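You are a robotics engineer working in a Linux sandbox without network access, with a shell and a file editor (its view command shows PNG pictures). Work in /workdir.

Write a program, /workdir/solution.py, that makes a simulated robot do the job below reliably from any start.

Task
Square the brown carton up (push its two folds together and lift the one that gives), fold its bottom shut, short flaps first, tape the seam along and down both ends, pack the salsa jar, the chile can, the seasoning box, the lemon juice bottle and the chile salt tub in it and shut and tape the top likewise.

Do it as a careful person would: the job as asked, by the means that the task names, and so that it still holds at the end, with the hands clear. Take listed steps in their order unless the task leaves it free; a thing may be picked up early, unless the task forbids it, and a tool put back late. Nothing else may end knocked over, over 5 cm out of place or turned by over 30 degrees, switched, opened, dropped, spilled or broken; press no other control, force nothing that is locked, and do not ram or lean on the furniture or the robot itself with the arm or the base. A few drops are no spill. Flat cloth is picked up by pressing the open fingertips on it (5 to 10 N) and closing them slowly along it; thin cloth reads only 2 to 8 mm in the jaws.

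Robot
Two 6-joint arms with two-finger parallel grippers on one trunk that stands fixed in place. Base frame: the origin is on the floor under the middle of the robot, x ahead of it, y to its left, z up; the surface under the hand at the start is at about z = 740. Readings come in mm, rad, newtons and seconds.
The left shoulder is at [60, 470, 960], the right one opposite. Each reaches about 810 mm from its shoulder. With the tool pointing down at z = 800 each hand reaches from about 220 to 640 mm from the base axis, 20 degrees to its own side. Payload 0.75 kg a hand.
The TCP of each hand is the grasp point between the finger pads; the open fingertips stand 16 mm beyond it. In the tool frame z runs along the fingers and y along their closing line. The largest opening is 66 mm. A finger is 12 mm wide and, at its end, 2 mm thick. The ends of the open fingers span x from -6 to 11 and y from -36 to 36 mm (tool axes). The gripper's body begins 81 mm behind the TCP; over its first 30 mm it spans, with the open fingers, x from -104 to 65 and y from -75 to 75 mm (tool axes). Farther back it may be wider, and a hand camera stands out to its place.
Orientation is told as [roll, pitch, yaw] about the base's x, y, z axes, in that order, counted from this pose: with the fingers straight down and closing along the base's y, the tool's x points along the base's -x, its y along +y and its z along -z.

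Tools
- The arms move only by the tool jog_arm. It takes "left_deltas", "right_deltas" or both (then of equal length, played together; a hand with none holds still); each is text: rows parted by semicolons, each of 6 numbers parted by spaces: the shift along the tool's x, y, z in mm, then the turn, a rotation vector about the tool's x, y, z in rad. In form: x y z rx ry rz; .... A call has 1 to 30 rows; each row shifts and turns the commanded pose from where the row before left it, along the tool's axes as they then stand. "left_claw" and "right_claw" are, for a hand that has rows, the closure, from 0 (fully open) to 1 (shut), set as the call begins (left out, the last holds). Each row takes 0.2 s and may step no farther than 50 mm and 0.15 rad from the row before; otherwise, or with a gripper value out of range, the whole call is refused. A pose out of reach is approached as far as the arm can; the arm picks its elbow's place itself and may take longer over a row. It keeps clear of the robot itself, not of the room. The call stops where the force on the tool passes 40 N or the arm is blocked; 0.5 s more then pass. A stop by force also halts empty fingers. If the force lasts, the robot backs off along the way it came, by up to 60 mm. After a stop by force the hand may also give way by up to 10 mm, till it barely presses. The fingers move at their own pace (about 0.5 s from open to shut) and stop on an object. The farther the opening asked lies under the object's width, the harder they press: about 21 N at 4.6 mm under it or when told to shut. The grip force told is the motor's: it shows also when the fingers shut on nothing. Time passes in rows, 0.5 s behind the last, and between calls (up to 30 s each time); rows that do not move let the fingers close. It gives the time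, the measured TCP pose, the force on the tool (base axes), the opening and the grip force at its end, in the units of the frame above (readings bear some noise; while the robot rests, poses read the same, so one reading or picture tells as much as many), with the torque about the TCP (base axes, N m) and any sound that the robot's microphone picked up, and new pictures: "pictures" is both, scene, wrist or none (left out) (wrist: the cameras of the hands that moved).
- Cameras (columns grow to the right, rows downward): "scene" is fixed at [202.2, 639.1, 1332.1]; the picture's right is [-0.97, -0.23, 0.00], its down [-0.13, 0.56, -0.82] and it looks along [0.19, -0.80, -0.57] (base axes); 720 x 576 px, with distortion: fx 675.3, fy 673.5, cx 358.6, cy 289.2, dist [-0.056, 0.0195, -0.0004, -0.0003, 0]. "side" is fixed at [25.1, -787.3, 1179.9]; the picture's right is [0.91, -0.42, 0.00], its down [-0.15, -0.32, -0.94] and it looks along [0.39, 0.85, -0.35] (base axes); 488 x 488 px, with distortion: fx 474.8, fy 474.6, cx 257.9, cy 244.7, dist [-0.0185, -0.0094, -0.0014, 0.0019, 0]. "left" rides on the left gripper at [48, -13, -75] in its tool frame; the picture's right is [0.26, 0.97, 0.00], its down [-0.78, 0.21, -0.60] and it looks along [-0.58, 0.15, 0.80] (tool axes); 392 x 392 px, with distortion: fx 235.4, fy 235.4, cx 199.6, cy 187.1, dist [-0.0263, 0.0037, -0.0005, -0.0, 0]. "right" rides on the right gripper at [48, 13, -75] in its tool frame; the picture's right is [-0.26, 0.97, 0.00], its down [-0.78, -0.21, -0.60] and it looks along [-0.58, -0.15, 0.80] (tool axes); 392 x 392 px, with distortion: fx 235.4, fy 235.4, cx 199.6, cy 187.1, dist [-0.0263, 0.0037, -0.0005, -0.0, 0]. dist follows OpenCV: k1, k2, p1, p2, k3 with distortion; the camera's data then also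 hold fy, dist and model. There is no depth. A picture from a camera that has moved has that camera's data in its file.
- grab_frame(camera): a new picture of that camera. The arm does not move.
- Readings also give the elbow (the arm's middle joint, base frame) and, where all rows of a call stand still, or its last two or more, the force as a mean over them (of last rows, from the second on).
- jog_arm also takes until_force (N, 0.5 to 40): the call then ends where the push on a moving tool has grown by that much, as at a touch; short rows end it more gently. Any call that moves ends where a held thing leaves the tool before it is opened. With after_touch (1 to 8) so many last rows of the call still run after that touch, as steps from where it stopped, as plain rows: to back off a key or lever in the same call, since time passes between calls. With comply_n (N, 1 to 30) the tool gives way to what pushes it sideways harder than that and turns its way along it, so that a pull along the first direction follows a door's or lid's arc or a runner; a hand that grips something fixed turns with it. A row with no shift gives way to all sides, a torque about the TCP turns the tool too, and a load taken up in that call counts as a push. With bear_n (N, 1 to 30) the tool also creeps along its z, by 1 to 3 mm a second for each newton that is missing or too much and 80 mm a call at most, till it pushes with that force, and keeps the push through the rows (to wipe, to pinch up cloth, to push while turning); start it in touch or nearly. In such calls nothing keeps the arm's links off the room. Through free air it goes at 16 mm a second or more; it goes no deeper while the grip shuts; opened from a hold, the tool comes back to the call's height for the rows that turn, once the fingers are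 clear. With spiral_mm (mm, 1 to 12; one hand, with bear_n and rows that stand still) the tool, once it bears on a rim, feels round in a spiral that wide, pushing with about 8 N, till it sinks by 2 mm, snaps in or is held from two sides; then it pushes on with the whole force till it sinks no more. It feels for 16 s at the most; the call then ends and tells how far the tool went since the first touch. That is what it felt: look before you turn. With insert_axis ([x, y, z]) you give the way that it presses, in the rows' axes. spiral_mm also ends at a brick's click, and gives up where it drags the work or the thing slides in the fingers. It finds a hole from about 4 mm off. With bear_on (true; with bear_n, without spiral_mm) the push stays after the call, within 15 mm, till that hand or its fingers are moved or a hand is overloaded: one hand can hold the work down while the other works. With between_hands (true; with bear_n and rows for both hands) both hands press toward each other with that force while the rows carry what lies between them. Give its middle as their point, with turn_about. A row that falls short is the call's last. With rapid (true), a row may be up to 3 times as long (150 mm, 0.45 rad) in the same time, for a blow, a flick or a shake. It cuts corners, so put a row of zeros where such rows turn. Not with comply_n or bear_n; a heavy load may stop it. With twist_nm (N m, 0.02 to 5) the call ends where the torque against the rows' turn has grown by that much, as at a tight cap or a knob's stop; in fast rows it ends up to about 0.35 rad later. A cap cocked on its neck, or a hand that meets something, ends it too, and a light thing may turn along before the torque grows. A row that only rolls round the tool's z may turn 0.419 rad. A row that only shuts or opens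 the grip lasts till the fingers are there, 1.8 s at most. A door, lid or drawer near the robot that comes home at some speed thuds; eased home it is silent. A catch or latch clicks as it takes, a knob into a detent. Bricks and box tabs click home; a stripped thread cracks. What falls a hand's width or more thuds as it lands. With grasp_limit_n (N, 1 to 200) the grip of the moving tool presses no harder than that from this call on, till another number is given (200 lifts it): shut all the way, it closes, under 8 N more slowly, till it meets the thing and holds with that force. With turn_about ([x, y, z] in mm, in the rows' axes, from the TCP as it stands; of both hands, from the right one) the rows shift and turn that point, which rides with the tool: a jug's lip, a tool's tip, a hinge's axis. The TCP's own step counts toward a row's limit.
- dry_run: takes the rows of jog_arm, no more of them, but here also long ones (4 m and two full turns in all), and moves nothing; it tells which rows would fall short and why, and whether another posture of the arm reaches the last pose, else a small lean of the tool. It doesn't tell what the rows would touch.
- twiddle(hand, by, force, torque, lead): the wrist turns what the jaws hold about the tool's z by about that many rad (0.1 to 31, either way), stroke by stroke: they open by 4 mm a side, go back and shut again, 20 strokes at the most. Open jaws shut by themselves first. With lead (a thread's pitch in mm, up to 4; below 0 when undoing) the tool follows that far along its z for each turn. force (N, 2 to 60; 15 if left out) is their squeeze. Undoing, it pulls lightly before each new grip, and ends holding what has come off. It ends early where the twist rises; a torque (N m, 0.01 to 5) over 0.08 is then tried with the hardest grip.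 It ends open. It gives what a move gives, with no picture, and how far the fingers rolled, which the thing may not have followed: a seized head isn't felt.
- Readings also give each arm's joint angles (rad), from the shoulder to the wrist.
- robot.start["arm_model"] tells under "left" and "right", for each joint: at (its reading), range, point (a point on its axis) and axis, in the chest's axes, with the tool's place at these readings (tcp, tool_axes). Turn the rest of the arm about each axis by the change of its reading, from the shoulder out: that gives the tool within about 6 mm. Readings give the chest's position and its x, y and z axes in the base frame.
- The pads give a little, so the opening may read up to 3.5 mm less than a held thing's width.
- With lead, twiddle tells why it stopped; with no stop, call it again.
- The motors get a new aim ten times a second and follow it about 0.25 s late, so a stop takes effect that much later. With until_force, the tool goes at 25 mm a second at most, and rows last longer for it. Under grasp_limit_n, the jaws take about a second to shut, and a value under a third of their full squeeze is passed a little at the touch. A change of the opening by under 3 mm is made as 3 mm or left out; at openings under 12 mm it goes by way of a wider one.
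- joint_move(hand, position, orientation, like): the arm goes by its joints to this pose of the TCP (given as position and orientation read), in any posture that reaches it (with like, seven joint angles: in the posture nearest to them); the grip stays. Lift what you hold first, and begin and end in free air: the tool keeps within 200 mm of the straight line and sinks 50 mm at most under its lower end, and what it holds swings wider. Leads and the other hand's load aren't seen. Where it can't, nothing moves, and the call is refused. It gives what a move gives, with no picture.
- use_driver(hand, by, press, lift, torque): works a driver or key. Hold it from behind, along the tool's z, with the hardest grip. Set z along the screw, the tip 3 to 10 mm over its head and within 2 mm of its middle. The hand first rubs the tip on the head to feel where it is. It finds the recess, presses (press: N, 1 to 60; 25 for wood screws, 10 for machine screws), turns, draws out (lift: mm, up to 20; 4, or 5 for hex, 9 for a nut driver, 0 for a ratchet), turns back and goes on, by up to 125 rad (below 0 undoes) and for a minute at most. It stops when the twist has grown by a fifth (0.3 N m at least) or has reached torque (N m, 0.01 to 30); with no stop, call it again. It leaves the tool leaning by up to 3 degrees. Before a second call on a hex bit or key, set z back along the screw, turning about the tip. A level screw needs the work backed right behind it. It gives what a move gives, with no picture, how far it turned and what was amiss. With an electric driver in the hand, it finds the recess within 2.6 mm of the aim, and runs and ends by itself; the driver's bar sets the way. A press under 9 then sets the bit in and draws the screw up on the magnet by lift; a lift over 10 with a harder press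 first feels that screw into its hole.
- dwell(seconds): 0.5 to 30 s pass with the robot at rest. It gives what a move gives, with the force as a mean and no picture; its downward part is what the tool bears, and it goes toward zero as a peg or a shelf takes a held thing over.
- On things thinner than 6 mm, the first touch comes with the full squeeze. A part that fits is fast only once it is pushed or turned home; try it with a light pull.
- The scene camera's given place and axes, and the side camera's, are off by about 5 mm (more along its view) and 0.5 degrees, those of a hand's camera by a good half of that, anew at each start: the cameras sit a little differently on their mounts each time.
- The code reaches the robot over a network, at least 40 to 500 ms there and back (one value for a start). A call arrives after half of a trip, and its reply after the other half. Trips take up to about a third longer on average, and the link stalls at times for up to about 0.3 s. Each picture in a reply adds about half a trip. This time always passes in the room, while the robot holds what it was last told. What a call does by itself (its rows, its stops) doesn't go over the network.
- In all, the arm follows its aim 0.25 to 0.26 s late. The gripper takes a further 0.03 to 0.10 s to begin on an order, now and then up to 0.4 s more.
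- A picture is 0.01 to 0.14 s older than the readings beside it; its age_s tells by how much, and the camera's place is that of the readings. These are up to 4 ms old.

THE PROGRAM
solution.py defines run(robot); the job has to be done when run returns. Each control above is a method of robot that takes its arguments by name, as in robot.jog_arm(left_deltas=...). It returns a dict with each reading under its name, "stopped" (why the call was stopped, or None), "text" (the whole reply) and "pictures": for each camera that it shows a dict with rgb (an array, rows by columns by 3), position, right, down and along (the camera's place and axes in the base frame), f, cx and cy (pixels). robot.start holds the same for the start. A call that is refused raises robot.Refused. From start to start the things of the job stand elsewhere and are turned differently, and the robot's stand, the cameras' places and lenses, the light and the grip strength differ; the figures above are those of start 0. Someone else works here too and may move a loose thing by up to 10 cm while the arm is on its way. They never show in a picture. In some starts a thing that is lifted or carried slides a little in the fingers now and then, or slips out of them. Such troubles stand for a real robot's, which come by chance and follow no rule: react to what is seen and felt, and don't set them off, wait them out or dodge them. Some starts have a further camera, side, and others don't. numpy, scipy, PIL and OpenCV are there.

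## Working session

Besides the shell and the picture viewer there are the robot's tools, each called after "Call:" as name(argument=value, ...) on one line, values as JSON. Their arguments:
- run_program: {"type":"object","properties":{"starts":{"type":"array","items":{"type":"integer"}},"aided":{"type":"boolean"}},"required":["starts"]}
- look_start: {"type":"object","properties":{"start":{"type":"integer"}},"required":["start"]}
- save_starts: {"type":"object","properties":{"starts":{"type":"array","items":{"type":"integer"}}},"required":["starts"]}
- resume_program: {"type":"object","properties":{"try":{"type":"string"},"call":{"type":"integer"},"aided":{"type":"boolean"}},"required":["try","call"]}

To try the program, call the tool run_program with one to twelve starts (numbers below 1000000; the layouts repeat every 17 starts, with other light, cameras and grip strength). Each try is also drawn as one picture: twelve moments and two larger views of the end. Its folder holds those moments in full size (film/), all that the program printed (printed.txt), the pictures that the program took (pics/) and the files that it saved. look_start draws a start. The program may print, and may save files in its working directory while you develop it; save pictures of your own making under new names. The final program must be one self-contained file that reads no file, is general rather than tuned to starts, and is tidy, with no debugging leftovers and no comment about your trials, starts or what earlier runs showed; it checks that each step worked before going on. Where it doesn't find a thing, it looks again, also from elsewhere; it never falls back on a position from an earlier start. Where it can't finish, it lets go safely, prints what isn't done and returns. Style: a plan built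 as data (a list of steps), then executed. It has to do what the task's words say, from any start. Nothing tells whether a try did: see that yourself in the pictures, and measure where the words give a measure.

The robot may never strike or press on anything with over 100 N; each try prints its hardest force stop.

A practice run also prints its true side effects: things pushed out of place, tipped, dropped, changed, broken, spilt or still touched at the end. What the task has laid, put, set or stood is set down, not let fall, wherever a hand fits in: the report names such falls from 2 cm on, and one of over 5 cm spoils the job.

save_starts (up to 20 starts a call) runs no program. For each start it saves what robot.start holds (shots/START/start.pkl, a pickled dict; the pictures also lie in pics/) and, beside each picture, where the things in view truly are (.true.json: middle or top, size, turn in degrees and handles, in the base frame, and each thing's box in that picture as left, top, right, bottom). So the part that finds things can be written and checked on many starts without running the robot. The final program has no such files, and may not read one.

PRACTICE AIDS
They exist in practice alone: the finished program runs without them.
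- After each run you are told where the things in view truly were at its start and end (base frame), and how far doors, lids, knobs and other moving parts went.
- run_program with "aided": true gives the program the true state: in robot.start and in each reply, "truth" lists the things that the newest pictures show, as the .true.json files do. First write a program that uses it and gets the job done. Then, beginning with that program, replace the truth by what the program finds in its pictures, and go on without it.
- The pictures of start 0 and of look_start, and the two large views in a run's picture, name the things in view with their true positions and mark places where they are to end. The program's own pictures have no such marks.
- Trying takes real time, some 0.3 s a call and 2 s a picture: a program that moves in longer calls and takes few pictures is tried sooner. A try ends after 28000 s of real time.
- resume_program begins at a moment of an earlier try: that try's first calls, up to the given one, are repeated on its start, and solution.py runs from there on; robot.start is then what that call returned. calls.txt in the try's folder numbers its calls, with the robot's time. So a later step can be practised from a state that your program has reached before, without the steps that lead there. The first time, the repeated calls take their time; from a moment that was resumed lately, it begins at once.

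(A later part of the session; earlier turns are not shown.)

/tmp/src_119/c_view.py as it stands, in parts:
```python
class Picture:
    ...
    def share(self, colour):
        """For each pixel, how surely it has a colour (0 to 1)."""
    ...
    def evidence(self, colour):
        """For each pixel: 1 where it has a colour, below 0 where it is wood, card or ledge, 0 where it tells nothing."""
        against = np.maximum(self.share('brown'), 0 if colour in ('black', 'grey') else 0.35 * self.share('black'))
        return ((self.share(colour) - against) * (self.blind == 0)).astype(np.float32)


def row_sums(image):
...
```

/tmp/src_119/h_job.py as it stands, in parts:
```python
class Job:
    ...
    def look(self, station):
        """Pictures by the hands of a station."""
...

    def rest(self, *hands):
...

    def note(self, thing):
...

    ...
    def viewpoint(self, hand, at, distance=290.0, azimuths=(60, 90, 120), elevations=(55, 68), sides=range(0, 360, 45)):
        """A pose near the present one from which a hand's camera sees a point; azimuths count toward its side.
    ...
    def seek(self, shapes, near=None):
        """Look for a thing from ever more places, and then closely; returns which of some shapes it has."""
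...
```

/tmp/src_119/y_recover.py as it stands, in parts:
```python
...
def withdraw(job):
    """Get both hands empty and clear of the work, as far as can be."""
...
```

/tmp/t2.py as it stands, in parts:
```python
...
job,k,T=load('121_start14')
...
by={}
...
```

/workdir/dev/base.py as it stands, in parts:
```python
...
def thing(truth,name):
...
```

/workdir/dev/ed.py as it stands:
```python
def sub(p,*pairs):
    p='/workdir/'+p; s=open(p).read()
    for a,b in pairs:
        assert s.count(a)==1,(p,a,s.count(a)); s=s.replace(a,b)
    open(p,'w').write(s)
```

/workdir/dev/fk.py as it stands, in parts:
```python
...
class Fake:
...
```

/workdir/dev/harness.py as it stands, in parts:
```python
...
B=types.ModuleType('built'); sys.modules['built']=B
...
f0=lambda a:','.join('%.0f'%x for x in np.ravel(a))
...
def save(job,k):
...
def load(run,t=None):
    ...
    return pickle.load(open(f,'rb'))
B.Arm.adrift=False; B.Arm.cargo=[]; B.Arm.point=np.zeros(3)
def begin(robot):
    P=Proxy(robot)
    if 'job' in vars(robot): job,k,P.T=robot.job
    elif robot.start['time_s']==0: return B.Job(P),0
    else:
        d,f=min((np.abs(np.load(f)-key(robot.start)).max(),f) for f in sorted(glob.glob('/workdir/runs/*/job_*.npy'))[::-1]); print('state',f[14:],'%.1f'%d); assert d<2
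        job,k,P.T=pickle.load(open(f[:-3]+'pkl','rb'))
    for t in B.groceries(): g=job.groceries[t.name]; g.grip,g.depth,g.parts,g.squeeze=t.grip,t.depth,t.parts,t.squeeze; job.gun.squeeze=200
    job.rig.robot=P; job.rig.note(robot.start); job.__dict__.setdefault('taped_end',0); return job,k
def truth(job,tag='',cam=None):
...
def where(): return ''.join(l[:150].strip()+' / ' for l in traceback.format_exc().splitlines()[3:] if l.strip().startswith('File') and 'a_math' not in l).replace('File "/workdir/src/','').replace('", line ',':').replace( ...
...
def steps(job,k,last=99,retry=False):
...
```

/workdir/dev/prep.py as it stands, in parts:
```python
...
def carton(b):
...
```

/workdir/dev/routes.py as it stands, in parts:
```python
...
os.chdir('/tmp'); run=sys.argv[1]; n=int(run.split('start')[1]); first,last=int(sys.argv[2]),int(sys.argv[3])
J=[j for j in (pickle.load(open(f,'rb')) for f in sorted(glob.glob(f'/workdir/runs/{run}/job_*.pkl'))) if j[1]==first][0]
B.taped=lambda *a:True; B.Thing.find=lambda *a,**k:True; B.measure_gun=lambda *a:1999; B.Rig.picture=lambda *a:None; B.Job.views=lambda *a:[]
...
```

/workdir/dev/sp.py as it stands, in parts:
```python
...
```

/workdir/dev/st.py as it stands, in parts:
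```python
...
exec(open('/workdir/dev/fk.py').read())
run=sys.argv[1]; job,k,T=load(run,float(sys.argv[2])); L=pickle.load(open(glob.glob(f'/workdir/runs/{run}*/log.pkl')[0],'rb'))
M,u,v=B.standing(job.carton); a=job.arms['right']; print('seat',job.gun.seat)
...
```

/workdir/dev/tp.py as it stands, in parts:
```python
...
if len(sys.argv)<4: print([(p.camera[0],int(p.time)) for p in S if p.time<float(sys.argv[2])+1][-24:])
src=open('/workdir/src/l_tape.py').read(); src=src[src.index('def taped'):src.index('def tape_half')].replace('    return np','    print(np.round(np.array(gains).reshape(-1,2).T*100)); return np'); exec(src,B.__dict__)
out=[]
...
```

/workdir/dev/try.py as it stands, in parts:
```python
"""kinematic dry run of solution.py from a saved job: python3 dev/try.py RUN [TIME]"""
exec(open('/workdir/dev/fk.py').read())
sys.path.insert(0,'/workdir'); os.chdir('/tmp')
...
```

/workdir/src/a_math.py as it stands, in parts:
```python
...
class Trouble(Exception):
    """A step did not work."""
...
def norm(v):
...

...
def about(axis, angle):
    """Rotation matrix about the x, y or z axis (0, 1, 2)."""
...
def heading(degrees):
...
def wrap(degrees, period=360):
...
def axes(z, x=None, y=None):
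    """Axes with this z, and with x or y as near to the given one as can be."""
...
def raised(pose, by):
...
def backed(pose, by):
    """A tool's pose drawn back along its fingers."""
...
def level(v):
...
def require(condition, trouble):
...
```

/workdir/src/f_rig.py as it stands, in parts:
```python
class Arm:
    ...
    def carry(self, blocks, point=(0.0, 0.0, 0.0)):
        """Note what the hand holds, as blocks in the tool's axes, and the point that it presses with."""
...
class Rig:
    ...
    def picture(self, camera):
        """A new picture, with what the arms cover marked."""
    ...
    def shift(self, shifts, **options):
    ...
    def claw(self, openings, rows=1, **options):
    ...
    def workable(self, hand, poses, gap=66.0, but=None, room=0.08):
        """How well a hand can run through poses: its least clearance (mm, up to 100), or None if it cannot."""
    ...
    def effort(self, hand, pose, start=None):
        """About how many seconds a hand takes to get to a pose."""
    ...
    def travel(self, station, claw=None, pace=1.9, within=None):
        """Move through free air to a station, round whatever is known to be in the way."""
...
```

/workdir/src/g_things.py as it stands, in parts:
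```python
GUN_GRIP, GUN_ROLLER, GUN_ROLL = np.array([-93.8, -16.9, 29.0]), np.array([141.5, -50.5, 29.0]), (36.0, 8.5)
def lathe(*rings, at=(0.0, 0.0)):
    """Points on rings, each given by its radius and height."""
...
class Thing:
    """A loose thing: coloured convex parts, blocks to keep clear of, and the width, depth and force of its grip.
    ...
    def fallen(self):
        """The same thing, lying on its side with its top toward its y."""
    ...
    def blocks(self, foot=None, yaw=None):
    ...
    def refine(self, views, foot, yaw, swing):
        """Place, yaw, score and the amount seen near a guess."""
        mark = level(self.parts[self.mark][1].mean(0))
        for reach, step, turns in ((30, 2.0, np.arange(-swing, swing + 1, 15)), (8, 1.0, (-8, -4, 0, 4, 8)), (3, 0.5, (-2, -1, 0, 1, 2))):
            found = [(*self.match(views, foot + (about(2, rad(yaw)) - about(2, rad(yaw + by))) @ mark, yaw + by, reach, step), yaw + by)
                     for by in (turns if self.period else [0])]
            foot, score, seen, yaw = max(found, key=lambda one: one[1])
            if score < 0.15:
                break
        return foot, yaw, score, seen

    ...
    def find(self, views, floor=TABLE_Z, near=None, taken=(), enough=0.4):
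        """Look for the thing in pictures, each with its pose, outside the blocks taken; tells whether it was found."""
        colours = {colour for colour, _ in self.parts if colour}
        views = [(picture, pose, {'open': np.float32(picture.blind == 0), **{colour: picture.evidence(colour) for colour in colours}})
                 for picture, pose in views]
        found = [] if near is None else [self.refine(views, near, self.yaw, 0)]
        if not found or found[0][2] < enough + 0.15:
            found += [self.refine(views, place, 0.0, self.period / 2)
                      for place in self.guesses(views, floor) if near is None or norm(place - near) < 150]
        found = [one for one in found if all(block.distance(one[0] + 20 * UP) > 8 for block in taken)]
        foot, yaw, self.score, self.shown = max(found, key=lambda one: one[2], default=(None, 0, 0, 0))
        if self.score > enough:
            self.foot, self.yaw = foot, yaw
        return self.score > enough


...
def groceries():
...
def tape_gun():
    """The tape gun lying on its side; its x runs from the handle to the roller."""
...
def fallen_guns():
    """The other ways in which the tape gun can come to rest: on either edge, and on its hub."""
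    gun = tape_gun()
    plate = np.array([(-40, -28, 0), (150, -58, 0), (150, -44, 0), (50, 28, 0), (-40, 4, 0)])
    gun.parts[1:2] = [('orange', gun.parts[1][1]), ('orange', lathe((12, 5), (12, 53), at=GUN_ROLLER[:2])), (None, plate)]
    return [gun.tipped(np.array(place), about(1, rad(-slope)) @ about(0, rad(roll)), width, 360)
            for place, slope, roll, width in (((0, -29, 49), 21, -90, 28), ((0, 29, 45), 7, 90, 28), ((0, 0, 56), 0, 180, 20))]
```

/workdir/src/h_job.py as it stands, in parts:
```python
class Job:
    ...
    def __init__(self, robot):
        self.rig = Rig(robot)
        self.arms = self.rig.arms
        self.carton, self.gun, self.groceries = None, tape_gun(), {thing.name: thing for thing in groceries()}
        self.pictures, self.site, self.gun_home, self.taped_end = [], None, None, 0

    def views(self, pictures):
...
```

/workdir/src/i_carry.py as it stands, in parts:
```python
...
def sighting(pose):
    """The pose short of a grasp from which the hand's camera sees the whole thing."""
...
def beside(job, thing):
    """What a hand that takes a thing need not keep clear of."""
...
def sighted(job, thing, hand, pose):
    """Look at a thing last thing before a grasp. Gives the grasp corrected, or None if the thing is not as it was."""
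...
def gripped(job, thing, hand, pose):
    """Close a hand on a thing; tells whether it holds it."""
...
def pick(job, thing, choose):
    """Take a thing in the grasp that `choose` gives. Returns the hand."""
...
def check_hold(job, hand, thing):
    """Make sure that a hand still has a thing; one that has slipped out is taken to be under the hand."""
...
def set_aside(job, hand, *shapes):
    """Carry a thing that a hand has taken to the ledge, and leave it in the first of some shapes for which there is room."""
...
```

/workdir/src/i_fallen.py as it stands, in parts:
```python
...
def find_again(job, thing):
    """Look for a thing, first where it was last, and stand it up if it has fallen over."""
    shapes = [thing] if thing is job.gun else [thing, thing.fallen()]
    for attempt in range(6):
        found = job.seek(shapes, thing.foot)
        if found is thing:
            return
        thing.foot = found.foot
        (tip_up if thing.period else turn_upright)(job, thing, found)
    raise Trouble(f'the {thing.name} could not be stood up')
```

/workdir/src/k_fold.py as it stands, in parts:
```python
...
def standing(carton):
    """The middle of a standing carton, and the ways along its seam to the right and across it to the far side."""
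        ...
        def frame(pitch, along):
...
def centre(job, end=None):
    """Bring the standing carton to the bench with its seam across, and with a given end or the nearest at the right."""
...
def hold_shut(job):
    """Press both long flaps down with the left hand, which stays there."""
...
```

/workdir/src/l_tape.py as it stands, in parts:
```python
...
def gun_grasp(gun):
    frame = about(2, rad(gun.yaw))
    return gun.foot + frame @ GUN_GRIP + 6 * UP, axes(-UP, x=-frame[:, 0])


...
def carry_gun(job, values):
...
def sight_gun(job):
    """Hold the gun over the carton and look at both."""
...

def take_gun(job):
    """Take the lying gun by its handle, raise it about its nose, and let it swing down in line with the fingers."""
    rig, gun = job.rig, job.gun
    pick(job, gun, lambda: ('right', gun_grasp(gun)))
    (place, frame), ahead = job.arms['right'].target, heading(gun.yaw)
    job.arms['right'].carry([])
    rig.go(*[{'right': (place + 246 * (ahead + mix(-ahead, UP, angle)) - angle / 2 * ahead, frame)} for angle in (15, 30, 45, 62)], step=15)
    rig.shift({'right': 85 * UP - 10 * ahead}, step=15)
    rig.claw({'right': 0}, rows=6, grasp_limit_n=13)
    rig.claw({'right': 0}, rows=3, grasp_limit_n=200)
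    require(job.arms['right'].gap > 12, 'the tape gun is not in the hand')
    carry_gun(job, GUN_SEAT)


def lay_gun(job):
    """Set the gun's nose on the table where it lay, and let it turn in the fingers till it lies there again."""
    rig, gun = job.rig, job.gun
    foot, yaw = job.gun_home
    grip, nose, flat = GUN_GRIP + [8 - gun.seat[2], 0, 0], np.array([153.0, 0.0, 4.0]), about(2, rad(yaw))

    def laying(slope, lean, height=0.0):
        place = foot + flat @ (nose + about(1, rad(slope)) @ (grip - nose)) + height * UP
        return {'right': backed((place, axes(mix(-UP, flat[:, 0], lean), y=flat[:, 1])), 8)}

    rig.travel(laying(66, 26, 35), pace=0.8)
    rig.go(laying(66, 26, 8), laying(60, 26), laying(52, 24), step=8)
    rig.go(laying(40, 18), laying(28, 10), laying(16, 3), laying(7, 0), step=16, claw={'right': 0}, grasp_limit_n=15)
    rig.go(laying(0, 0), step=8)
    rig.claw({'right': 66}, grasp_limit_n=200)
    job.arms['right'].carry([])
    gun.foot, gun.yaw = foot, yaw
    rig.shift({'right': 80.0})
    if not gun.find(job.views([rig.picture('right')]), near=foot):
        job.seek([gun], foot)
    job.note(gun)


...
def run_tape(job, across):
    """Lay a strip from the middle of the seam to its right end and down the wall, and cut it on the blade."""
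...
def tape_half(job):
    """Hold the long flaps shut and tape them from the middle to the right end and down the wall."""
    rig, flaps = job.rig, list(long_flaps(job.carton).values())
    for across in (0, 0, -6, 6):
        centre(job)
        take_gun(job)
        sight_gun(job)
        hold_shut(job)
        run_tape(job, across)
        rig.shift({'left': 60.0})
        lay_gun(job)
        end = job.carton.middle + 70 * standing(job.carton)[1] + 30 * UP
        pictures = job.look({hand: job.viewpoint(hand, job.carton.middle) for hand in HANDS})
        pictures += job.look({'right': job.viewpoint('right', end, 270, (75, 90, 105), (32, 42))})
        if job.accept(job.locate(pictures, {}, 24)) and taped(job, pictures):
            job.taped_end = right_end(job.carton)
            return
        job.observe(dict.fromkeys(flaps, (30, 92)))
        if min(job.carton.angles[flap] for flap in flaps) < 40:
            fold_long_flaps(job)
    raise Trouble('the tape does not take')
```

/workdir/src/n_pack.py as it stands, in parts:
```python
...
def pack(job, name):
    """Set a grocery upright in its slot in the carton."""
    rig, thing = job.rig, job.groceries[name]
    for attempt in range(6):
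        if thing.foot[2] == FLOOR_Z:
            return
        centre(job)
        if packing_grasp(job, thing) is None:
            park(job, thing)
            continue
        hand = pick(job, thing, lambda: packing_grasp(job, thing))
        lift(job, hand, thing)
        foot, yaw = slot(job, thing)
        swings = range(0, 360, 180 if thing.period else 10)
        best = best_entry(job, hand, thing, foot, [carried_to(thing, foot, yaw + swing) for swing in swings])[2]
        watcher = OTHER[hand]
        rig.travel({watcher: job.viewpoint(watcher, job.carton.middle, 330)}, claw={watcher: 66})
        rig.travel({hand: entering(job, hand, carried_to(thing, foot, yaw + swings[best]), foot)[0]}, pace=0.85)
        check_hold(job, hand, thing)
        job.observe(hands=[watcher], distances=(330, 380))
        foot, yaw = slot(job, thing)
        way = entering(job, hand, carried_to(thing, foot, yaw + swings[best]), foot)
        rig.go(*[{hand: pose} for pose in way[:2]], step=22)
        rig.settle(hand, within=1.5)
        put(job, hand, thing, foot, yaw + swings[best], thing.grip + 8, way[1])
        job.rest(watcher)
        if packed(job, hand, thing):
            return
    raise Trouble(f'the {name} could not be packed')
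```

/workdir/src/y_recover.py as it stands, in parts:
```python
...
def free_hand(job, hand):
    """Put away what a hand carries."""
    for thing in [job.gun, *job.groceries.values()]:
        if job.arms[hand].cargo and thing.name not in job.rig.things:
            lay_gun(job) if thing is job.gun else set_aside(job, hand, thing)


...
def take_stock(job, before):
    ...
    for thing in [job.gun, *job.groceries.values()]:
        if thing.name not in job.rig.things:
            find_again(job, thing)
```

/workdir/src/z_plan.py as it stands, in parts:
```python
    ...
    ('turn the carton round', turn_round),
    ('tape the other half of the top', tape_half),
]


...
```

View /tmp/m.png

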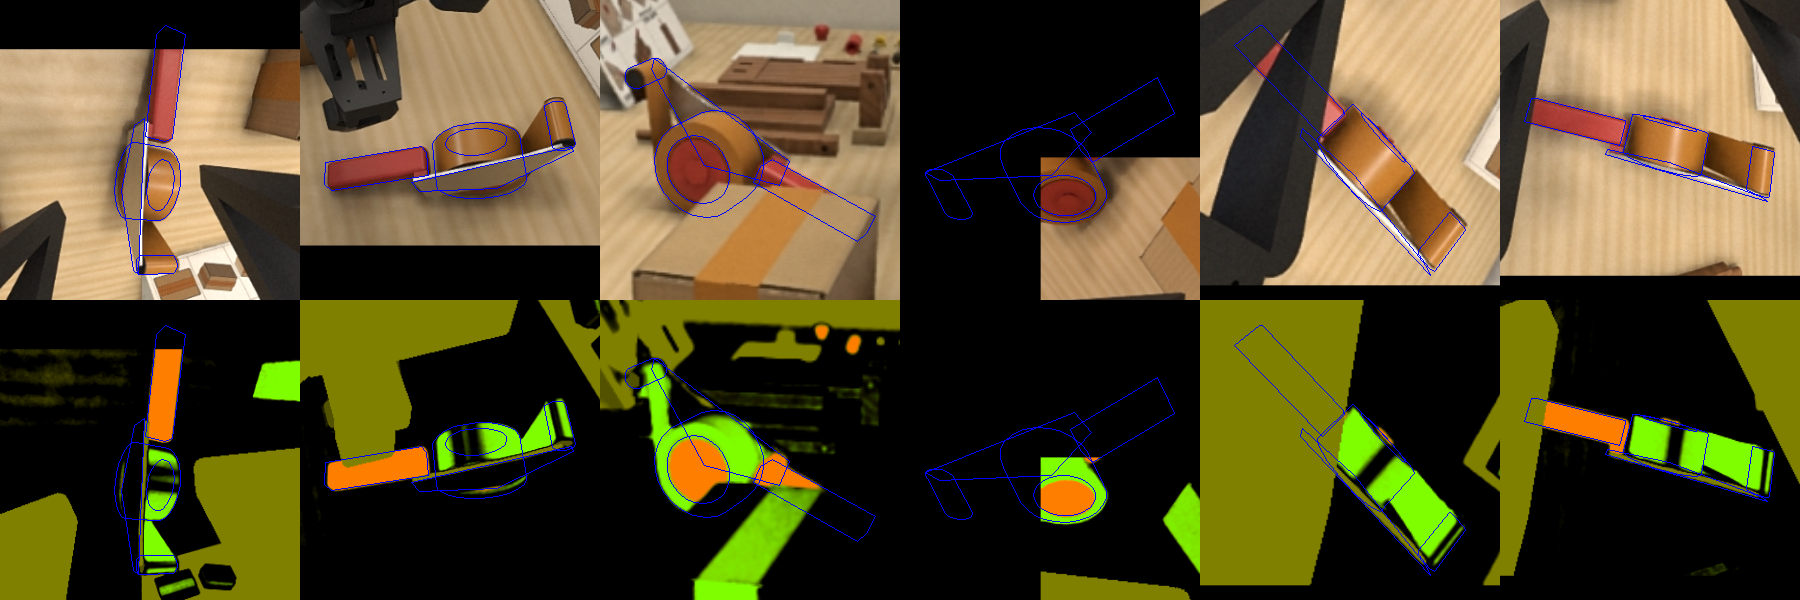

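```bash
cd /workdir && cat > /tmp/e.py <<'E'
exec(open('/workdir/dev/ed.py').read())
sub('src/c_view.py',
('''        against = np.maximum(self.share('brown'), 0 if colour in ('black', 'grey') else 0.35 * self.share('black'))
        return ((self.share(colour) - against) * (self.blind == 0)).astype(np.float32)
''','''        against = np.maximum(self.share('brown'), 0 if colour in ('black', 'grey') else 0.35 * self.share('black'))
        found = self.share('orange') - 0.3 * against if colour == 'glossy tape' else self.share(colour) - against
        return (found * (self.blind == 0)).astype(np.float32)
'''))
sub('src/g_things.py',
('''    gun.parts[1:2] = [('orange', gun.parts[1][1]), ('orange', lathe((12, 5), (12, 53), at=GUN_ROLLER[:2])), (None, plate)]
''','''    span = np.vstack([lathe((10, 5), (10, 53), at=GUN_ROLLER[:2]), [(85, 25, 5), (85, 25, 53)]])
    gun.parts[1:2] = [('glossy tape', gun.parts[1][1]), ('glossy tape', span), (None, plate)]
'''))
sub('src/l_tape.py',
('''    frame = about(2, rad(gun.yaw))
    return gun.foot + frame @ GUN_GRIP + 6 * UP, axes(-UP, x=-frame[:, 0])
''','''    """The grasp of the handle from above, with the hand's camera behind it, or before it if the gun lies on its hub."""
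    (place, frame), flat = gun.upset, about(2, rad(gun.yaw))
    return gun.foot + flat @ (place + frame @ GUN_GRIP) + 6 * UP, axes(-UP, x=-frame[2, 2] * flat[:, 0])
'''),
('''def take_gun(job):
    """Take the lying gun by its handle, raise it about its nose, and let it swing down in line with the fingers."""
    rig, gun = job.rig, job.gun
    pick(job, gun, lambda: ('right', gun_grasp(gun)))
    (place, frame), ahead = job.arms['right'].target, heading(gun.yaw)
''','''def take_gun(job):
    pick(job, job.gun, lambda: ('right', gun_grasp(job.gun)))
    raise_gun(job, job.gun)


def raise_gun(job, gun):
    """Raise the gun, gripped as it lies, about its nose, and let it swing down in line with the fingers."""
    rig, (place, frame), ahead = job.rig, job.arms['right'].target, heading(gun.yaw)
'''),
('''        job.seek([gun], foot)
    job.note(gun)
''','''        find_again(job, gun)
    job.note(gun)


def lay_over(job, fallen):
    """Take the gun that stands on its edge by the handle, drag it to its place and lay it over onto its side."""
    (foot, yaw), (place, frame), found = job.gun_home, fallen.upset, []
    side = np.sign(frame[1, 2])
    flat = about(2, rad(yaw)) @ (about(0, rad(90 * side)) @ frame).T
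    heel = np.array([-153.0, 10 * side - 17, 0.0])
    pivot = foot + about(2, rad(yaw)) @ heel
    for hand, lean, closing in itertools.product(HANDS, (10, 25, -5), (-1, 1)):
        grasp = place + frame @ GUN_GRIP + 7 * UP, axes(mix(-UP, AHEAD, lean), y=closing * frame[:, 2])
        start = fallen.foot + about(2, rad(fallen.yaw)) @ grasp[0], about(2, rad(fallen.yaw)) @ grasp[1]
        turns = [flat @ about(0, rad(side * angle)) for angle in (0, 22, 45)]
        way = [(pivot + one @ (grasp[0] - place - frame @ heel), one @ grasp[1]) for one in turns]
        room = job.rig.workable(hand, [sighting(start), backed(start, 48), start, *way, backed(way[-1], 70)], 46, beside(job, fallen))
        found.append((min(room or -99, 12) - abs(lean - 10) / 5 - job.rig.effort(hand, start) / 3 if room else -99, hand, start, way))
    merit, hand, start, way = max(found, key=lambda one: one[0])
    require(merit > 0, 'the tape gun is out of reach')
    start = sighted(job, fallen, hand, start)
    if start and gripped(job, fallen, hand, start):
        job.arms[hand].carry([])
        job.rig.go(*[{hand: pose} for pose in way], step=8, swing=0.06)
        job.rig.claw({hand: 46}, rows=2)
        job.rig.go({hand: backed(way[-1], 70)}, step=6)
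        job.gun.foot = foot


def right_gun(job, fallen):
    """Get the tape gun, which has fallen on its edge or on its hub, to lie in its place."""
    if fallen.upset[1][2, 2] > -0.5:
        return lay_over(job, fallen)
    pose = sighted(job, fallen, 'right', gun_grasp(fallen))
    if pose and gripped(job, fallen, 'right', pose):
        raise_gun(job, fallen)
        lay_gun(job)


def return_gun(job):
    """See to it that the tape gun lies where it lay at first."""
    gun, (foot, yaw) = job.gun, job.gun_home
    if gun.name not in job.rig.things:
        find_again(job, gun)
    if norm(gun.foot - foot) > 35 or abs(wrap(gun.yaw - yaw)) > 20:
        take_gun(job)
        lay_gun(job)
'''),
('''        centre(job)
        take_gun(job)
        sight_gun(job)
        hold_shut(job)
        run_tape(job, across)
        rig.shift({'left': 60.0})
        lay_gun(job)
        end = job.carton.middle + 70 * standing(job.carton)[1] + 30 * UP
        pictures = job.look({hand: job.viewpoint(hand, job.carton.middle) for hand in HANDS})
        pictures += job.look({'right': job.viewpoint('right', end, 270, (75, 90, 105), (32, 42))})
''','''        if not job.strip_unchecked:
            centre(job)
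            take_gun(job)
            sight_gun(job)
            hold_shut(job)
            run_tape(job, across)
            job.strip_unchecked = True
            rig.shift({'left': 60.0})
            lay_gun(job)
        end, job.strip_unchecked = job.carton.middle + 70 * standing(job.carton)[1] + 30 * UP, False
        pictures = job.look({hand: job.viewpoint(hand, job.carton.middle) for hand in HANDS})
        pictures += job.look({'right': job.viewpoint('right', end, 270, (75, 90, 105), (32, 42))})
'''))
sub('src/h_job.py',
('''        self.pictures, self.site, self.gun_home, self.taped_end = [], None, None, 0
''','''        self.pictures, self.site, self.gun_home = [], None, None
        self.taped_end, self.strip_unchecked = 0, False
'''))
sub('src/i_fallen.py',
('''    """Look for a thing, first where it was last, and stand it up if it has fallen over."""
    shapes = [thing] if thing is job.gun else [thing, thing.fallen()]
''','''    """Look for a thing, first where it was last, and right it if it has fallen over."""
    shapes = [thing, *(fallen_guns() if thing is job.gun else [thing.fallen()])]
'''),
('''        (tip_up if thing.period else turn_upright)(job, thing, found)
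    raise Trouble(f'the {thing.name} could not be stood up')''','''        (right_gun if thing is job.gun else tip_up if thing.period else turn_upright)(job, thing, found)
    raise Trouble(f'the {thing.name} could not be righted')'''))
sub('src/l_tape.py',('def right_gun(job, fallen):','def right_gun(job, gun, fallen):'),('return lay_over(job, fallen)','return lay_over(job, gun, fallen)'),('def lay_over(job, fallen):','def lay_over(job, gun, fallen):'),('        job.gun.foot = foot\n','        gun.foot = foot\n'))
sub('src/y_recover.py',
('''            lay_gun(job) if thing is job.gun else set_aside(job, hand, thing)
''','''            check_hold(job, hand, thing)
            lay_gun(job) if thing is job.gun else set_aside(job, hand, thing)
'''),
('''        if thing.name not in job.rig.things:
            find_again(job, thing)
''','''        if thing.name not in job.rig.things:
            try:
                find_again(job, thing)
            except Trouble as trouble:
                print(f'Trouble in taking stock: {trouble}')
                withdraw(job)
'''))
sub('src/z_plan.py',("""    ('tape the other half of the top', tape_half),
""","""    ('tape the other half of the top', tape_half),
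    ('put the tape gun back', return_gun),
"""))
sub('dev/harness.py',("job.__dict__.setdefault('taped_end',0);","job.__dict__.setdefault('taped_end',0); job.__dict__.setdefault('strip_unchecked',False);"),("B.Arm.adrift=False;","B.Thing.upset=(np.zeros(3),np.eye(3)); B.Arm.adrift=False;"))
E
python3 /tmp/e.py; timeout 400 python3 /tmp/t2.py; cat src/n_pack.py
```

```text
-153,-29,0 124,25,157
-151,-25,-0 157,29,111
-153,-63,2 152,60,56
1094 ri | 0.46 73 393,-269 y-158 0.5s | 0.57 536 401,-315 y-14 0.7s | 0.59 258 342,-272 y14 0.7s | 0.42 236 342,-281 y25 0.7s
1098 ri+sc+si | 0.07 44  0.5s | 0.40 352 395,-316 y-15 1.7s | 0.14 117 400,-287 y0 1.2s | 0.07 57  1.2s
1103 le+sc+si | 0.07 35  0.5s | 0.42 412 397,-314 y-14 1.4s | 0.43 271 331,-161 y94 1.3s | 0.24 145 327,-160 y99 1.2s
1108 le+sc+si | 0.21 88 338,-257 y-106 0.7s | 0.41 416 397,-314 y-14 1.2s | 0.45 218 343,-160 y89 1.3s | 0.12 55 450,-447 y-90 1.2s
1112 le+sc+si | 0.22 90 338,-256 y-106 0.7s | 0.40 371 398,-314 y-14 1.3s | 0.45 219 343,-160 y89 1.2s | 0.12 53 443,-438 y-90 1.1s
1116 le+sc+si | 0.24 96 337,-258 y-105 0.6s | 0.42 404 398,-314 y-14 1.3s | 0.46 221 343,-160 y89 1.3s | 0.44 130 398,-491 y-35 1.4s
1122 ri+sc+si | 0.05 44  0.9s | 0.51 636 398,-314 y-14 2.2s | 0.40 54 459,-518 y-47 1.9s | 0.15 153 414,-307 y0 1.7s
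1128 ri+sc+si | -0.14 -70  0.6s | 0.13 93 419,-340 y0 1.2s | 0.66 97 459,-498 y-92 1.1s | 0.11 40 440,-451 y-90 1.1s
1132 ri+sc+si | 0.23 102 370,-323 y136 0.8s | 0.38 268 398,-319 y-18 1.6s | 0.20 131 399,-317 y-19 1.4s | 0.06 40  1.3s
1137 ri+sc+si | -0.01 -3  0.4s | 0.08 34  1.3s | 0.26 63 417,-465 y-51 1.5s | 0.08 33  1.4s
1143 le+sc+si | 0.07 52  0.7s | 0.49 565 398,-315 y-15 2.5s | 0.29 259 336,-161 y88 2.5s | 0.20 112 453,-437 y-86 2.5s
1150 sc+si | 0.22 88 338,-256 y-106 0.6s | 0.40 387 398,-315 y-15 1.1s | 0.46 220 343,-160 y89 1.3s | 0.08 38  1.0s
1153 le+ri | 0.60 133 302,-284 y127 0.4s | 0.71 603 396,-315 y-15 0.7s | 0.55 402 404,-327 y-12 0.7s | 0.55 256 394,-377 y-35 0.7s
1160 ri+sc+si | 0.02 15  0.8s | 0.51 650 398,-315 y-15 1.7s | 0.26 307 400,-314 y-15 2.2s | 0.12 130 407,-308 y0 1.5s
1167 le+sc+si | 0.11 50 335,-258 y-105 0.6s | 0.42 416 398,-314 y-14 1.1s | 0.44 278 329,-160 y92 1.3s | 0.24 145 331,-160 y96 1.2s
1171 le+sc+si | 0.22 90 338,-257 y-106 0.6s | 0.41 412 398,-315 y-15 1.1s | 0.47 225 343,-160 y89 1.2s | 0.12 54 449,-447 y-90 1.1s
r12 | 0.39 104 278,-299 y171 1.0s | 0.77 159 229,-307 y-171 1.6s | 0.89 191 222,-286 y-179 1.6s | 0.93 201 221,-268 y-183 1.6s
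rr | -0.06 -58  1.2s | 0.59 831 398,-315 y-15 2.9s | 0.39 569 398,-316 y-17 2.5s | 0.46 473 412,-310 y-2 2.6s
SLOTS = {'salsa jar': (45, 38, 'chile can'), 'chile can': (45, 39, 'salsa jar'), 'seasoning box': (0, -24, 'seasoning box'),
         'lemon juice bottle': (58, -39, 'chile salt tub'), 'chile salt tub': (56, -39, 'lemon juice bottle')}


def spread_flaps(job):
    """Bend the short top flaps outward, so that a hand fits between them."""
    rig, shut = job.rig, dict.fromkeys(HANDS, 0)
    for attempt in range(3):
        centre(job)
        carton = job.carton
        flaps = upper_flaps(carton, standing(carton)[1])
        way = [(30, 52), (0, 55), (-28, 47), (-48, 26), (-56, 2), (-52, -16), (-58, 20), (-45, 100)]
        rig.travel(tucking(carton, 30, 100, 25, 0), claw=shut, within=4)
        rig.go(*[tucking(carton, *point, 25, 0) for point in way], step=11)
        job.believe(carton.set(dict.fromkeys(flaps, -50.0)))
        job.observe(dict.fromkeys(flaps, (-80, 8)))
        if max(job.carton.angles[flap] for flap in flaps) < -36:
            return
    raise Trouble('the top flaps do not stay spread')


def slot(job, thing):
    """Where a thing is to stand in the carton, and its yaw. Of two that share a row, each takes its own side."""
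    (middle, along, far), (at, across, partner) = standing(job.carton), SLOTS[thing.name]
    other = job.groceries[partner].foot
    side = np.sign((middle if other[2] == FLOOR_Z else thing.foot) @ along - other @ along)
    return level(middle + side * at * along + across * far) + FLOOR_Z * UP, bearing(far)


def entering(job, hand, pose, foot):
    """The way of a hand in over the end of the carton and down to the pose that sets a thing on its foot."""
    middle, along, far = standing(job.carton)
    inward = far * ((middle - foot) @ far)
    return [raised(pose, level(middle - foot) + 95 * SIDE[hand] * along - 0.5 * inward + 165 * UP),
            raised(pose, 0.1 * inward + 100 * UP), pose]


def best_entry(job, hand, thing, foot, poses):
    """Of some poses that set a thing in the carton: the merit, the room around the hand and the index of the best."""
    rig, found = job.rig, [(-99.0, -99.0, 0)]
    blocks = [Block(block.middle + 15 * block.frame[:, 2], block.half + 15 * UP, block.frame) for block in job.carton.blocks()]
    blocks += [other.blocks()[0] for other in job.groceries.values() if other.foot[2] == FLOOR_Z and other is not thing]
    points = hand_points(hand, thing.grip + 8)
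    for k, pose in enumerate(poses):
        q = rig.posture(hand, pose, 0.15)
        room = -99 if q is None else min(block.distance(pose[0] + points @ pose[1].T).min() for block in blocks)
        if room > -4 and rig.workable(hand, entering(job, hand, pose, foot), room=0.1):
            found.append((min(room, 14) - 1.5 * abs(q[5] - q[0]), room, k))
    return max(found)


def packing_grasp(job, thing):
    """The hand and pose that take a thing so that it can be set in its slot, or None."""
    (foot, yaw), found = slot(job, thing), []
    for hand, lean in itertools.product(HANDS, (21, 24, 27, 29, 32)):
        merit, room, _ = best_entry(job, hand, thing, foot, grasps(thing, foot, yaw, [lean]))
        option = best_grasp(job, thing, [hand], [lean], [(0,)]) if room > -4 else None
        if option and option[2] > 4:
            found.append((merit + min(option[2], 10), *option[:2]))
    return max(found, key=lambda one: one[0])[1:] if found else None


def packed(job, hand, thing):
    """Whether a thing that was just set down shows in the carton or, failing that, nowhere outside it."""
    foot, pictures = thing.foot, []
    for elevation in (80, 68):
        pictures += job.look({hand: job.viewpoint(hand, foot + 60 * UP, 240, (60, 90, 120, 150), (elevation,))})
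        if thing.find(job.views(pictures), FLOOR_Z, near=foot, enough=0.3) and norm(thing.foot - foot) < 40:
            job.note(thing)
            return True
        thing.foot = foot
    job.rest(hand)
    pictures += [job.rig.picture(camera) for camera in job.rig.fixed_cameras]
    if thing.find(job.views(pictures), taken=[Block(job.carton.middle, (120, 60, 85), job.carton.frame)], enough=0.5):
        job.note(thing)
    return thing.foot[2] == FLOOR_Z


def pack(job, name):
    """Set a grocery upright in its slot in the carton."""
    rig, thing = job.rig, job.groceries[name]
    for attempt in range(6):
        if thing.foot[2] == FLOOR_Z:
            return
        centre(job)
        if packing_grasp(job, thing) is None:
            park(job, thing)
            continue
        hand = pick(job, thing, lambda: packing_grasp(job, thing))
        lift(job, hand, thing)
        foot, yaw = slot(job, thing)
        swings = range(0, 360, 180 if thing.period else 10)
        best = best_entry(job, hand, thing, foot, [carried_to(thing, foot, yaw + swing) for swing in swings])[2]
        watcher = OTHER[hand]
        rig.travel({watcher: job.viewpoint(watcher, job.carton.middle, 330)}, claw={watcher: 66})
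        rig.travel({hand: entering(job, hand, carried_to(thing, foot, yaw + swings[best]), foot)[0]}, pace=0.85)
        check_hold(job, hand, thing)
        job.observe(hands=[watcher], distances=(330, 380))
        foot, yaw = slot(job, thing)
        way = entering(job, hand, carried_to(thing, foot, yaw + swings[best]), foot)
        rig.go(*[{hand: pose} for pose in way[:2]], step=22)
        rig.settle(hand, within=1.5)
        put(job, hand, thing, foot, yaw + swings[best], thing.grip + 8, way[1])
        job.rest(watcher)
        if packed(job, hand, thing):
            return
    raise Trouble(f'the {name} could not be packed')
```

```bash
cd /workdir && cat > /tmp/e.py <<'E'
exec(open('/workdir/dev/ed.py').read())
sub('src/g_things.py',
("            foot, score, seen, yaw = max(found, key=lambda one: one[1])\n","            foot, score, seen, yaw = max(found, key=lambda one: one[1] * one[2] ** 0.5)\n"),
("max(found, key=lambda one: one[2], default=(None, 0, 0, 0))","max(found, key=lambda one: (one[2] > enough, one[2] * one[3] ** 0.5), default=(None, 0, 0, 0))"))
E
python3 /tmp/e.py; timeout 200 python3 /tmp/t2.py | cut -c1-150; cat > dev/finds.py <<'E'
"""find_things on recorded surveys against the truth"""
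exec(open('/workdir/dev/fk.py').read())
last={}
for d in sorted(glob.glob('/workdir/runs/1[01]*_start*')+glob.glob('/workdir/runs/12*_start*')):
    fs=sorted(glob.glob(d+'/job_*.pkl'))
    if fs and float(fs[0][-11:-4])<70: last[int(d.split('start')[1])]=fs[0]
for n,f in sorted(last.items()):
    job,k,T=pickle.load(open(f,'rb'))
    if not job.pictures: print(n,'no pictures'); continue
    views,taken,o=job.views(job.pictures),[],f'{n} {f[14:17]}'
    for t in [tape_gun(),*groceries()]:
        ok=t.find(views[:8] if 'gun' in t.name else views,taken=taken); tr=[v for m,v in T.items() if m.endswith(t.name)]
        o+=f" | {t.score:.2f}"+(f" d{norm(level(t.foot-tr[0]['centre'])):.0f}"+(f" y{wrap(t.yaw-tr[0]['yaw'],180):.0f}" if t.period else '') if ok and tr else ' --')
        if ok: taken+=t.blocks()
    print(o)
E
timeout 380 python3 dev/finds.py
```

```text
-153,-29,0 124,25,157
-151,-25,-0 157,29,111
-153,-63,2 152,60,56
1094 ri | 0.46 73 393,-269 y-158 0.5s | 0.57 536 401,-315 y-14 0.8s | 0.50 318 346,-290 y-3 0.7s | 0.41 243 343,-282 y22 0.6s
1098 ri+sc+si | 0.07 44  0.6s | 0.40 352 395,-316 y-15 1.6s | 0.13 128 310,-169 y90 1.2s | 0.07 57  1.3s
1103 le+sc+si | 0.07 35  0.5s | 0.42 412 397,-314 y-14 1.3s | 0.43 274 328,-161 y92 1.4s | 0.24 143 327,-160 y96 1.2s
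1108 le+sc+si | 0.21 88 338,-257 y-106 0.6s | 0.41 416 397,-314 y-14 1.2s | 0.48 229 338,-160 y87 1.2s | 0.12 55 450,-447 y-90 1.1s
1112 le+sc+si | 0.22 90 338,-256 y-106 0.7s | 0.40 371 398,-314 y-14 1.4s | 0.48 231 338,-160 y87 1.3s | 0.12 53 443,-438 y-90 1.0s
1116 le+sc+si | 0.24 97 338,-258 y-106 0.6s | 0.42 404 398,-314 y-14 1.3s | 0.46 221 343,-160 y89 1.2s | 0.43 132 395,-488 y-33 1.4s
1122 ri+sc+si | 0.05 44  0.8s | 0.51 636 398,-314 y-14 2.1s | 0.28 311 398,-317 y-16 2.0s | 0.15 153 414,-307 y0 1.7s
1128 ri+sc+si | -0.14 -70  0.6s | 0.13 93 419,-340 y0 1.1s | 0.66 97 459,-498 y-92 1.1s | 0.11 40 440,-451 y-90 1.1s
1132 ri+sc+si | 0.23 102 370,-323 y136 0.7s | 0.38 279 397,-317 y-16 1.7s | 0.20 131 399,-317 y-19 1.3s | 0.06 40  1.3s
1137 ri+sc+si | -0.01 -3  0.4s | 0.08 75  1.4s | 0.26 63 417,-465 y-51 1.4s | 0.08 33  1.4s
1143 le+sc+si | 0.07 52  0.7s | 0.49 565 398,-315 y-15 2.5s | 0.29 259 336,-161 y88 2.4s | 0.20 115 467,-429 y-77 2.5s
1150 sc+si | 0.22 88 338,-256 y-106 0.6s | 0.40 387 398,-315 y-15 1.1s | 0.46 220 343,-160 y89 1.2s | 0.08 38  1.0s
1153 le+ri | 0.60 133 302,-284 y127 0.4s | 0.70 604 398,-316 y-14 0.7s | 0.55 402 404,-327 y-12 0.6s | 0.54 258 395,-376 y-34 0.6s
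1160 ri+sc+si | 0.02 15  0.6s | 0.51 650 398,-315 y-15 1.6s | 0.26 307 400,-314 y-15 2.2s | 0.12 130 407,-308 y0 1.5s
1167 le+sc+si | 0.11 50 335,-258 y-105 0.5s | 0.42 416 398,-314 y-14 1.1s | 0.45 280 327,-160 y91 1.3s | 0.24 145 331,-160 y96 1.2s
1171 le+sc+si | 0.22 90 338,-257 y-106 0.7s | 0.41 412 398,-315 y-15 1.3s | 0.47 225 343,-160 y89 1.2s | 0.12 54 449,-447 y-90 1.2s
r12 | 0.39 104 278,-299 y171 1.0s | 0.54 709 399,-315 y-14 2.0s | 0.35 469 408,-302 y-9 1.9s | 0.36 411 413,-292 y7 1.8s
rr | -0.06 -58  1.2s | 0.59 831 398,-315 y-15 2.9s | 0.39 574 398,-316 y-16 2.6s | 0.46 474 413,-308 y-1 2.6s
0 no pictures
1 no pictures
2 no pictures
3 no pictures
4 no pictures
5 no pictures
6 no pictures
8 no pictures
9 no pictures
10 no pictures
11 no pictures
12 no pictures
13 no pictures
14 no pictures
15 no pictures
16 no pictures
```

```bash
cd /workdir && ls runs/121_start14/pics | head -8; ls runs/121_start14/pics | wc -l; head -12 runs/121_start14/calls.txt | cut -c1-100; cat runs/121_start14/pics/*00[2-3]*left*.json | head -40 | cut -c1-600; cat dev/offl.py | head -30; df -h /workdir | tail -1
```

```text
000_left.json
000_left.png
000_right.json
000_right.png
000_scene.json
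000_scene.png
000_side.json
000_side.png
556
1 0.8 s joint_move
2 1.7 s joint_move
3 5.8 s jog_arm
4 6.0 s grab_frame
5 6.3 s grab_frame
6 7.9 s jog_arm
7 8.1 s grab_frame
8 8.4 s grab_frame
9 10.2 s jog_arm
10 10.4 s grab_frame
11 10.6 s grab_frame
12 10.9 s grab_frame
exec(open('/workdir/dev/lab.py').read())
class Still:
    def __init__(s,n): s.start=pickle.load(open(f'/workdir/shots/{n}/start.pkl','rb'))
    def grab_frame(s,camera): return s.start
def flat_truth(s):
    T=start_truth(s); t=T['brown carton']; return np.array(t['centre'])+70*heading(t['yaw']),t['yaw']
/dev/vda        252G  6.2G   75G   8% /cat: 'runs/121_start14/pics/*00[2-3]*left*.json': No such file or directory
```

```bash
cd /workdir && ls runs/121_start14/pics | grep png | head -26 | tr '\n' ' '; f=$(ls runs/121_start14/pics/*.json | sed -n 5p); echo $f; cat $f | tr -d ' \n' | cut -c1-700
```

```text
000_left.png 000_right.png 000_scene.png 000_side.png 005_left.png 006_right.png 008_left.png 009_right.png 011_left.png 012_right.png 013_scene.png 014_side.png 017_right.png 019_right.png 022_right.png 024_right.png 027_right.png 029_left.png 032_left.png 034_left.png 037_left.png 039_left.png 040_scene.png 041_scene.png 043_left.png 060_left.png runs/121_start14/pics/005_left.json
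{"position":[304.3,343.7,1117.5],"right":[0.2236,-0.8197,0.5272],"down":[-0.9504,-0.3033,-0.0685],"along":[0.216,-0.4858,-0.8469],"f":235.4,"cx":199.6,"cy":187.1,"fy":235.4,"dist":[-0.0263,0.0037,-0.0005,-0.0,0],"model":"radial","age_s":0.04}
```

```bash
cd /workdir && cat > dev/finds.py <<'E'
"""find_things on recorded surveys against the truth"""
exec(open('/workdir/dev/fk.py').read())
import json; from PIL import Image
last={}
for d in sorted(glob.glob('/workdir/runs/1[012]*_start*')):
    fs=sorted(glob.glob(d+'/job_*.pkl'))
    if fs and float(fs[0][-11:-4])<70: last[int(d.split('start')[1])]=d,fs[0]
class R:
    last={'time_s':0}; fresh={}
    def grab_frame(s,camera): return {'pictures':{camera:s.d}}
for n,(d,f) in sorted(last.items()):
    job,k,T=pickle.load(open(f,'rb')); L=pickle.load(open(d+'/log.pkl','rb')); fs=[x for x in sorted(glob.glob(d+'/pics/*.png'),key=lambda x:int(x.split('/')[-1].split('_')[0])) if '/000_' not in x]; job.rig.robot=R(); pics=[]
    for name,kw,r in L:
        if r.get('time_s',0)>float(f[-11:-4])-.3 or len(pics)>16: break
        if name=='grab_frame':
            x=fs.pop(0); assert kw['camera'] in x; R.d=dict(json.load(open(x[:-3]+'json')),rgb=np.array(Image.open(x))[...,:3]); pics.append(job.rig.picture(kw['camera']))
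        else: job.rig.note(r)
    views,taken,o=job.views(pics),[],f'{n} {f[14:17]} {len(pics)}'
    for t in [tape_gun(),*groceries()]:
        ok=t.find(views[:8] if 'gun' in t.name else views,taken=taken); tr=[v for m,v in T.items() if m.endswith(t.name)]
        o+=f" | {t.score:.2f}"+(f" d{norm(level(t.foot-tr[0]['centre'])):.0f}"+(f" y{wrap(t.yaw-tr[0]['yaw'],180):.0f}" if t.period else '') if ok and tr else ' --')
        if ok: taken+=t.blocks()
    print(o)
E
timeout 500 python3 dev/finds.py
```

```text
0 104 17 | 0.81 d2 y0 | 0.69 d3 | 0.66 d2 | 0.50 d2 y-1 | 0.83 d2 | 0.59 d1
1 113 17 | 0.85 d7 y0 | 0.63 d8 | 0.64 d9 | 0.70 d7 y-2 | 0.83 d9 | 0.59 d10
2 115 17 | 0.77 d1 y1 | 0.63 d5 | 0.56 d6 | 0.63 d3 y-1 | 0.85 d4 | 0.62 d4
3 108 17 | 0.82 d4 y4 | 0.70 d5 | 0.47 d4 | 0.61 d4 y-2 | 0.87 d4 | 0.69 d2
4 110 17 | 0.85 d2 y1 | 0.70 d3 | 0.67 d3 | 0.61 d3 y0 | 0.88 d2 | 0.59 d2
5 110 17 | 0.80 d3 y2 | 0.69 d6 | 0.63 d6 | 0.62 d3 y1 | 0.79 d5 | 0.59 d4
6 116 17 | 0.84 d2 y0 | 0.65 d3 | 0.59 d3 | 0.68 d3 y1 | 0.87 d3 | 0.71 d4
8 116 16 | 0.86 d3 y1 | 0.70 d2 | 0.45 d3 | 0.58 d2 y5 | 0.87 d2 | 0.68 d3
9 118 17 | 0.85 d6 y0 | 0.76 d9 | 0.72 d7 | 0.70 d7 y0 | 0.88 d7 | 0.68 d7
10 119 17 | 0.82 d6 y-1 | 0.71 d10 | 0.67 d12 | 0.74 d12 y0 | 0.85 d9 | 0.60 d11
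11 119 17 | 0.81 d2 y1 | 0.58 d3 | 0.61 d3 | 0.57 d2 y-1 | 0.82 d2 | 0.60 d1
12 119 17 | 0.81 d2 y1 | 0.56 d3 | 0.60 d2 | 0.64 d2 y0 | 0.83 d2 | 0.62 d1
13 121 17 | 0.82 d1 y0 | 0.67 d3 | 0.68 d3 | 0.56 d4 y-1 | 0.82 d4 | 0.55 d3
14 121 17 | 0.87 d4 y1 | 0.49 d2 | 0.66 d3 | 0.64 d3 y1 | 0.84 d3 | 0.64 d4
15 121 17 | 0.85 d3 y1 | 0.69 d1 | 0.57 d0 | 0.56 d2 y0 | 0.83 d3 | 0.60 d0
16 121 17 | 0.83 d3 y1 | 0.70 d3 | 0.63 d2 | 0.57 d3 y-2 | 0.86 d4 | 0.68 d4
```

```bash
cd /workdir && cat > /tmp/t4.py <<'E'
exec(open('/workdir/dev/fk.py').read())
last={}
for d in sorted(glob.glob('/workdir/runs/1[012]*_start*')):
    for f in sorted(glob.glob(d+'/job_*.pkl')):
        if 250<float(f[-11:-4])<330 and pickle.load(open(f,'rb'))[1]==11: last[int(d.split('start')[1])]=f
B.sighted=lambda job,t,h,p:(job.look({h:sighting(p)}),p)[1]
def gr(job,t,h,p): job.rig.go({h:backed(p,48)},{h:p}); job.used=h,p; return True
B.gripped=gr
for n,f in sorted(last.items()):
    o=f'{n}'
    for i,dx,dy,dyaw in ((0,-10,15,-20),(0,40,60,-60),(0,60,100,-90),(0,0,0,30),(1,0,0,0),(1,20,-30,30),(1,20,30,-30),(2,0,0,0),(2,0,20,-30),(2,0,0,30)):
        J=pickle.load(open(f,'rb')); job,k=begin(Fake(n,J)); job.rest()
        s=fallen_guns()[i]; s.foot=job.gun_home[0]+[dx,dy,0]; s.yaw=job.gun_home[1]+dyaw; del job.rig.things['tape gun']; job.note(s); job.gun.find=lambda *a,**k:True
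        job.arms['right'].__class__.gap=None
        try:
            if i<2: B.lay_over(job,job.gun,s); o+=' ok'+job.used[0][0]
            else:
                p=B.gun_grasp(s); B.sighted(job,s,'right',p); gr(job,s,'right',p); del job.rig.things[s.name]
                try: B.raise_gun(job,s)
                except Trouble as e:
                    if 'in the hand' not in str(e): raise
                B.carry_gun(job,GUN_SEAT); B.lay_gun(job); o+=' OK'
        except Trouble as e: o+=' ['+str(e)[:22]+']'
    print(f0(job.gun_home[0][:2]),o)
E
timeout 500 python3 /tmp/t4.py
```

```text
357,-383 0 okr okr okr okr okr okr okr OK OK OK
449,-382 1 okr okr okr okr okr okr okr OK OK OK
401,-281 9 okr [the tape gun is out of] [the tape gun is out of] okr okr okr okr OK OK OK
358,-333 12 okr okr [the tape gun is out of] okr okr okr okr OK OK [a pose is out of reach]
408,-330 14 okr okr okr okr okr okr okr OK OK OK
406,-330 15 okr okr okr okr okr okr okr OK OK OK
354,-383 16 okr okr okr okr okr okr okr OK OK OK
```

```bash
cd /workdir && cat > solution.py <<'E'
import sys,io; sys.path.insert(0,'/workdir/dev')
from harness import *
def gun(job,tag):
    P=job.rig.robot; P.grab_frame(camera='scene'); P.grab_frame(camera='right'); g=P.T['red tape gun']
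    print(tag,'t=%.0f'%P.last['time_s'],f0(g['centre']),'y',g['yaw'],'tilt',g.get('tilt'),'handle',f0(g['handles'][0]) if g.get('handles') else '','| bel',f0(job.gun.foot),'%.0f'%job.gun.yaw)
def drop(job,roll,slope):
    foot,yaw=job.gun_home; F=about(2,rad(yaw))@about(1,rad(slope))@about(0,rad(roll)); o,H=job.gun.hold
    pts=np.vstack([p for _,p in fallen_guns()[2].parts]); pl,fr=fallen_guns()[2].upset; pts=(pts-pl)@fr@F.T
    org=foot+heading(yaw)*(153-(pts@heading(yaw)).max())+UP*(8-pts[:,2].min()); R=F@H.T
    job.rig.travel({'right':raised((org-R@o,R),25.)},pace=.8); job.rig.go({'right':(org-R@o,R)},step=8)
    job.rig.claw({'right':66},rows=4)
def run(robot):
    job,k=begin(robot); steps(job,k,1)
    for n in ('lay_over','right_gun'):
        def wrapd(f,n=n):
            def g(job,gun_,s): print('  ',n,'z',f0(s.upset[1][:,2]*9),f0(s.foot),'%.0f %.2f'%(s.yaw,s.score)); f(job,gun_,s); gun(job,'   after')
            return g
        if n=='right_gun': setattr(B,n,wrapd(getattr(B,n)))
    for roll,slope in ((-90,50),(90,50),(180,55),(0,80)):
        try:
            B.take_gun(job); drop(job,roll,slope); B.withdraw(job); gun(job,f'dropped {roll}')
            B.return_gun(job); gun(job,'returned')
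        except Exception: print('FAILED',roll,where(),traceback.format_exc().splitlines()[-1][:130]); gun(job,'fail'); B.withdraw(job)
        save(job,2)
E
```

```text
(no output)
```

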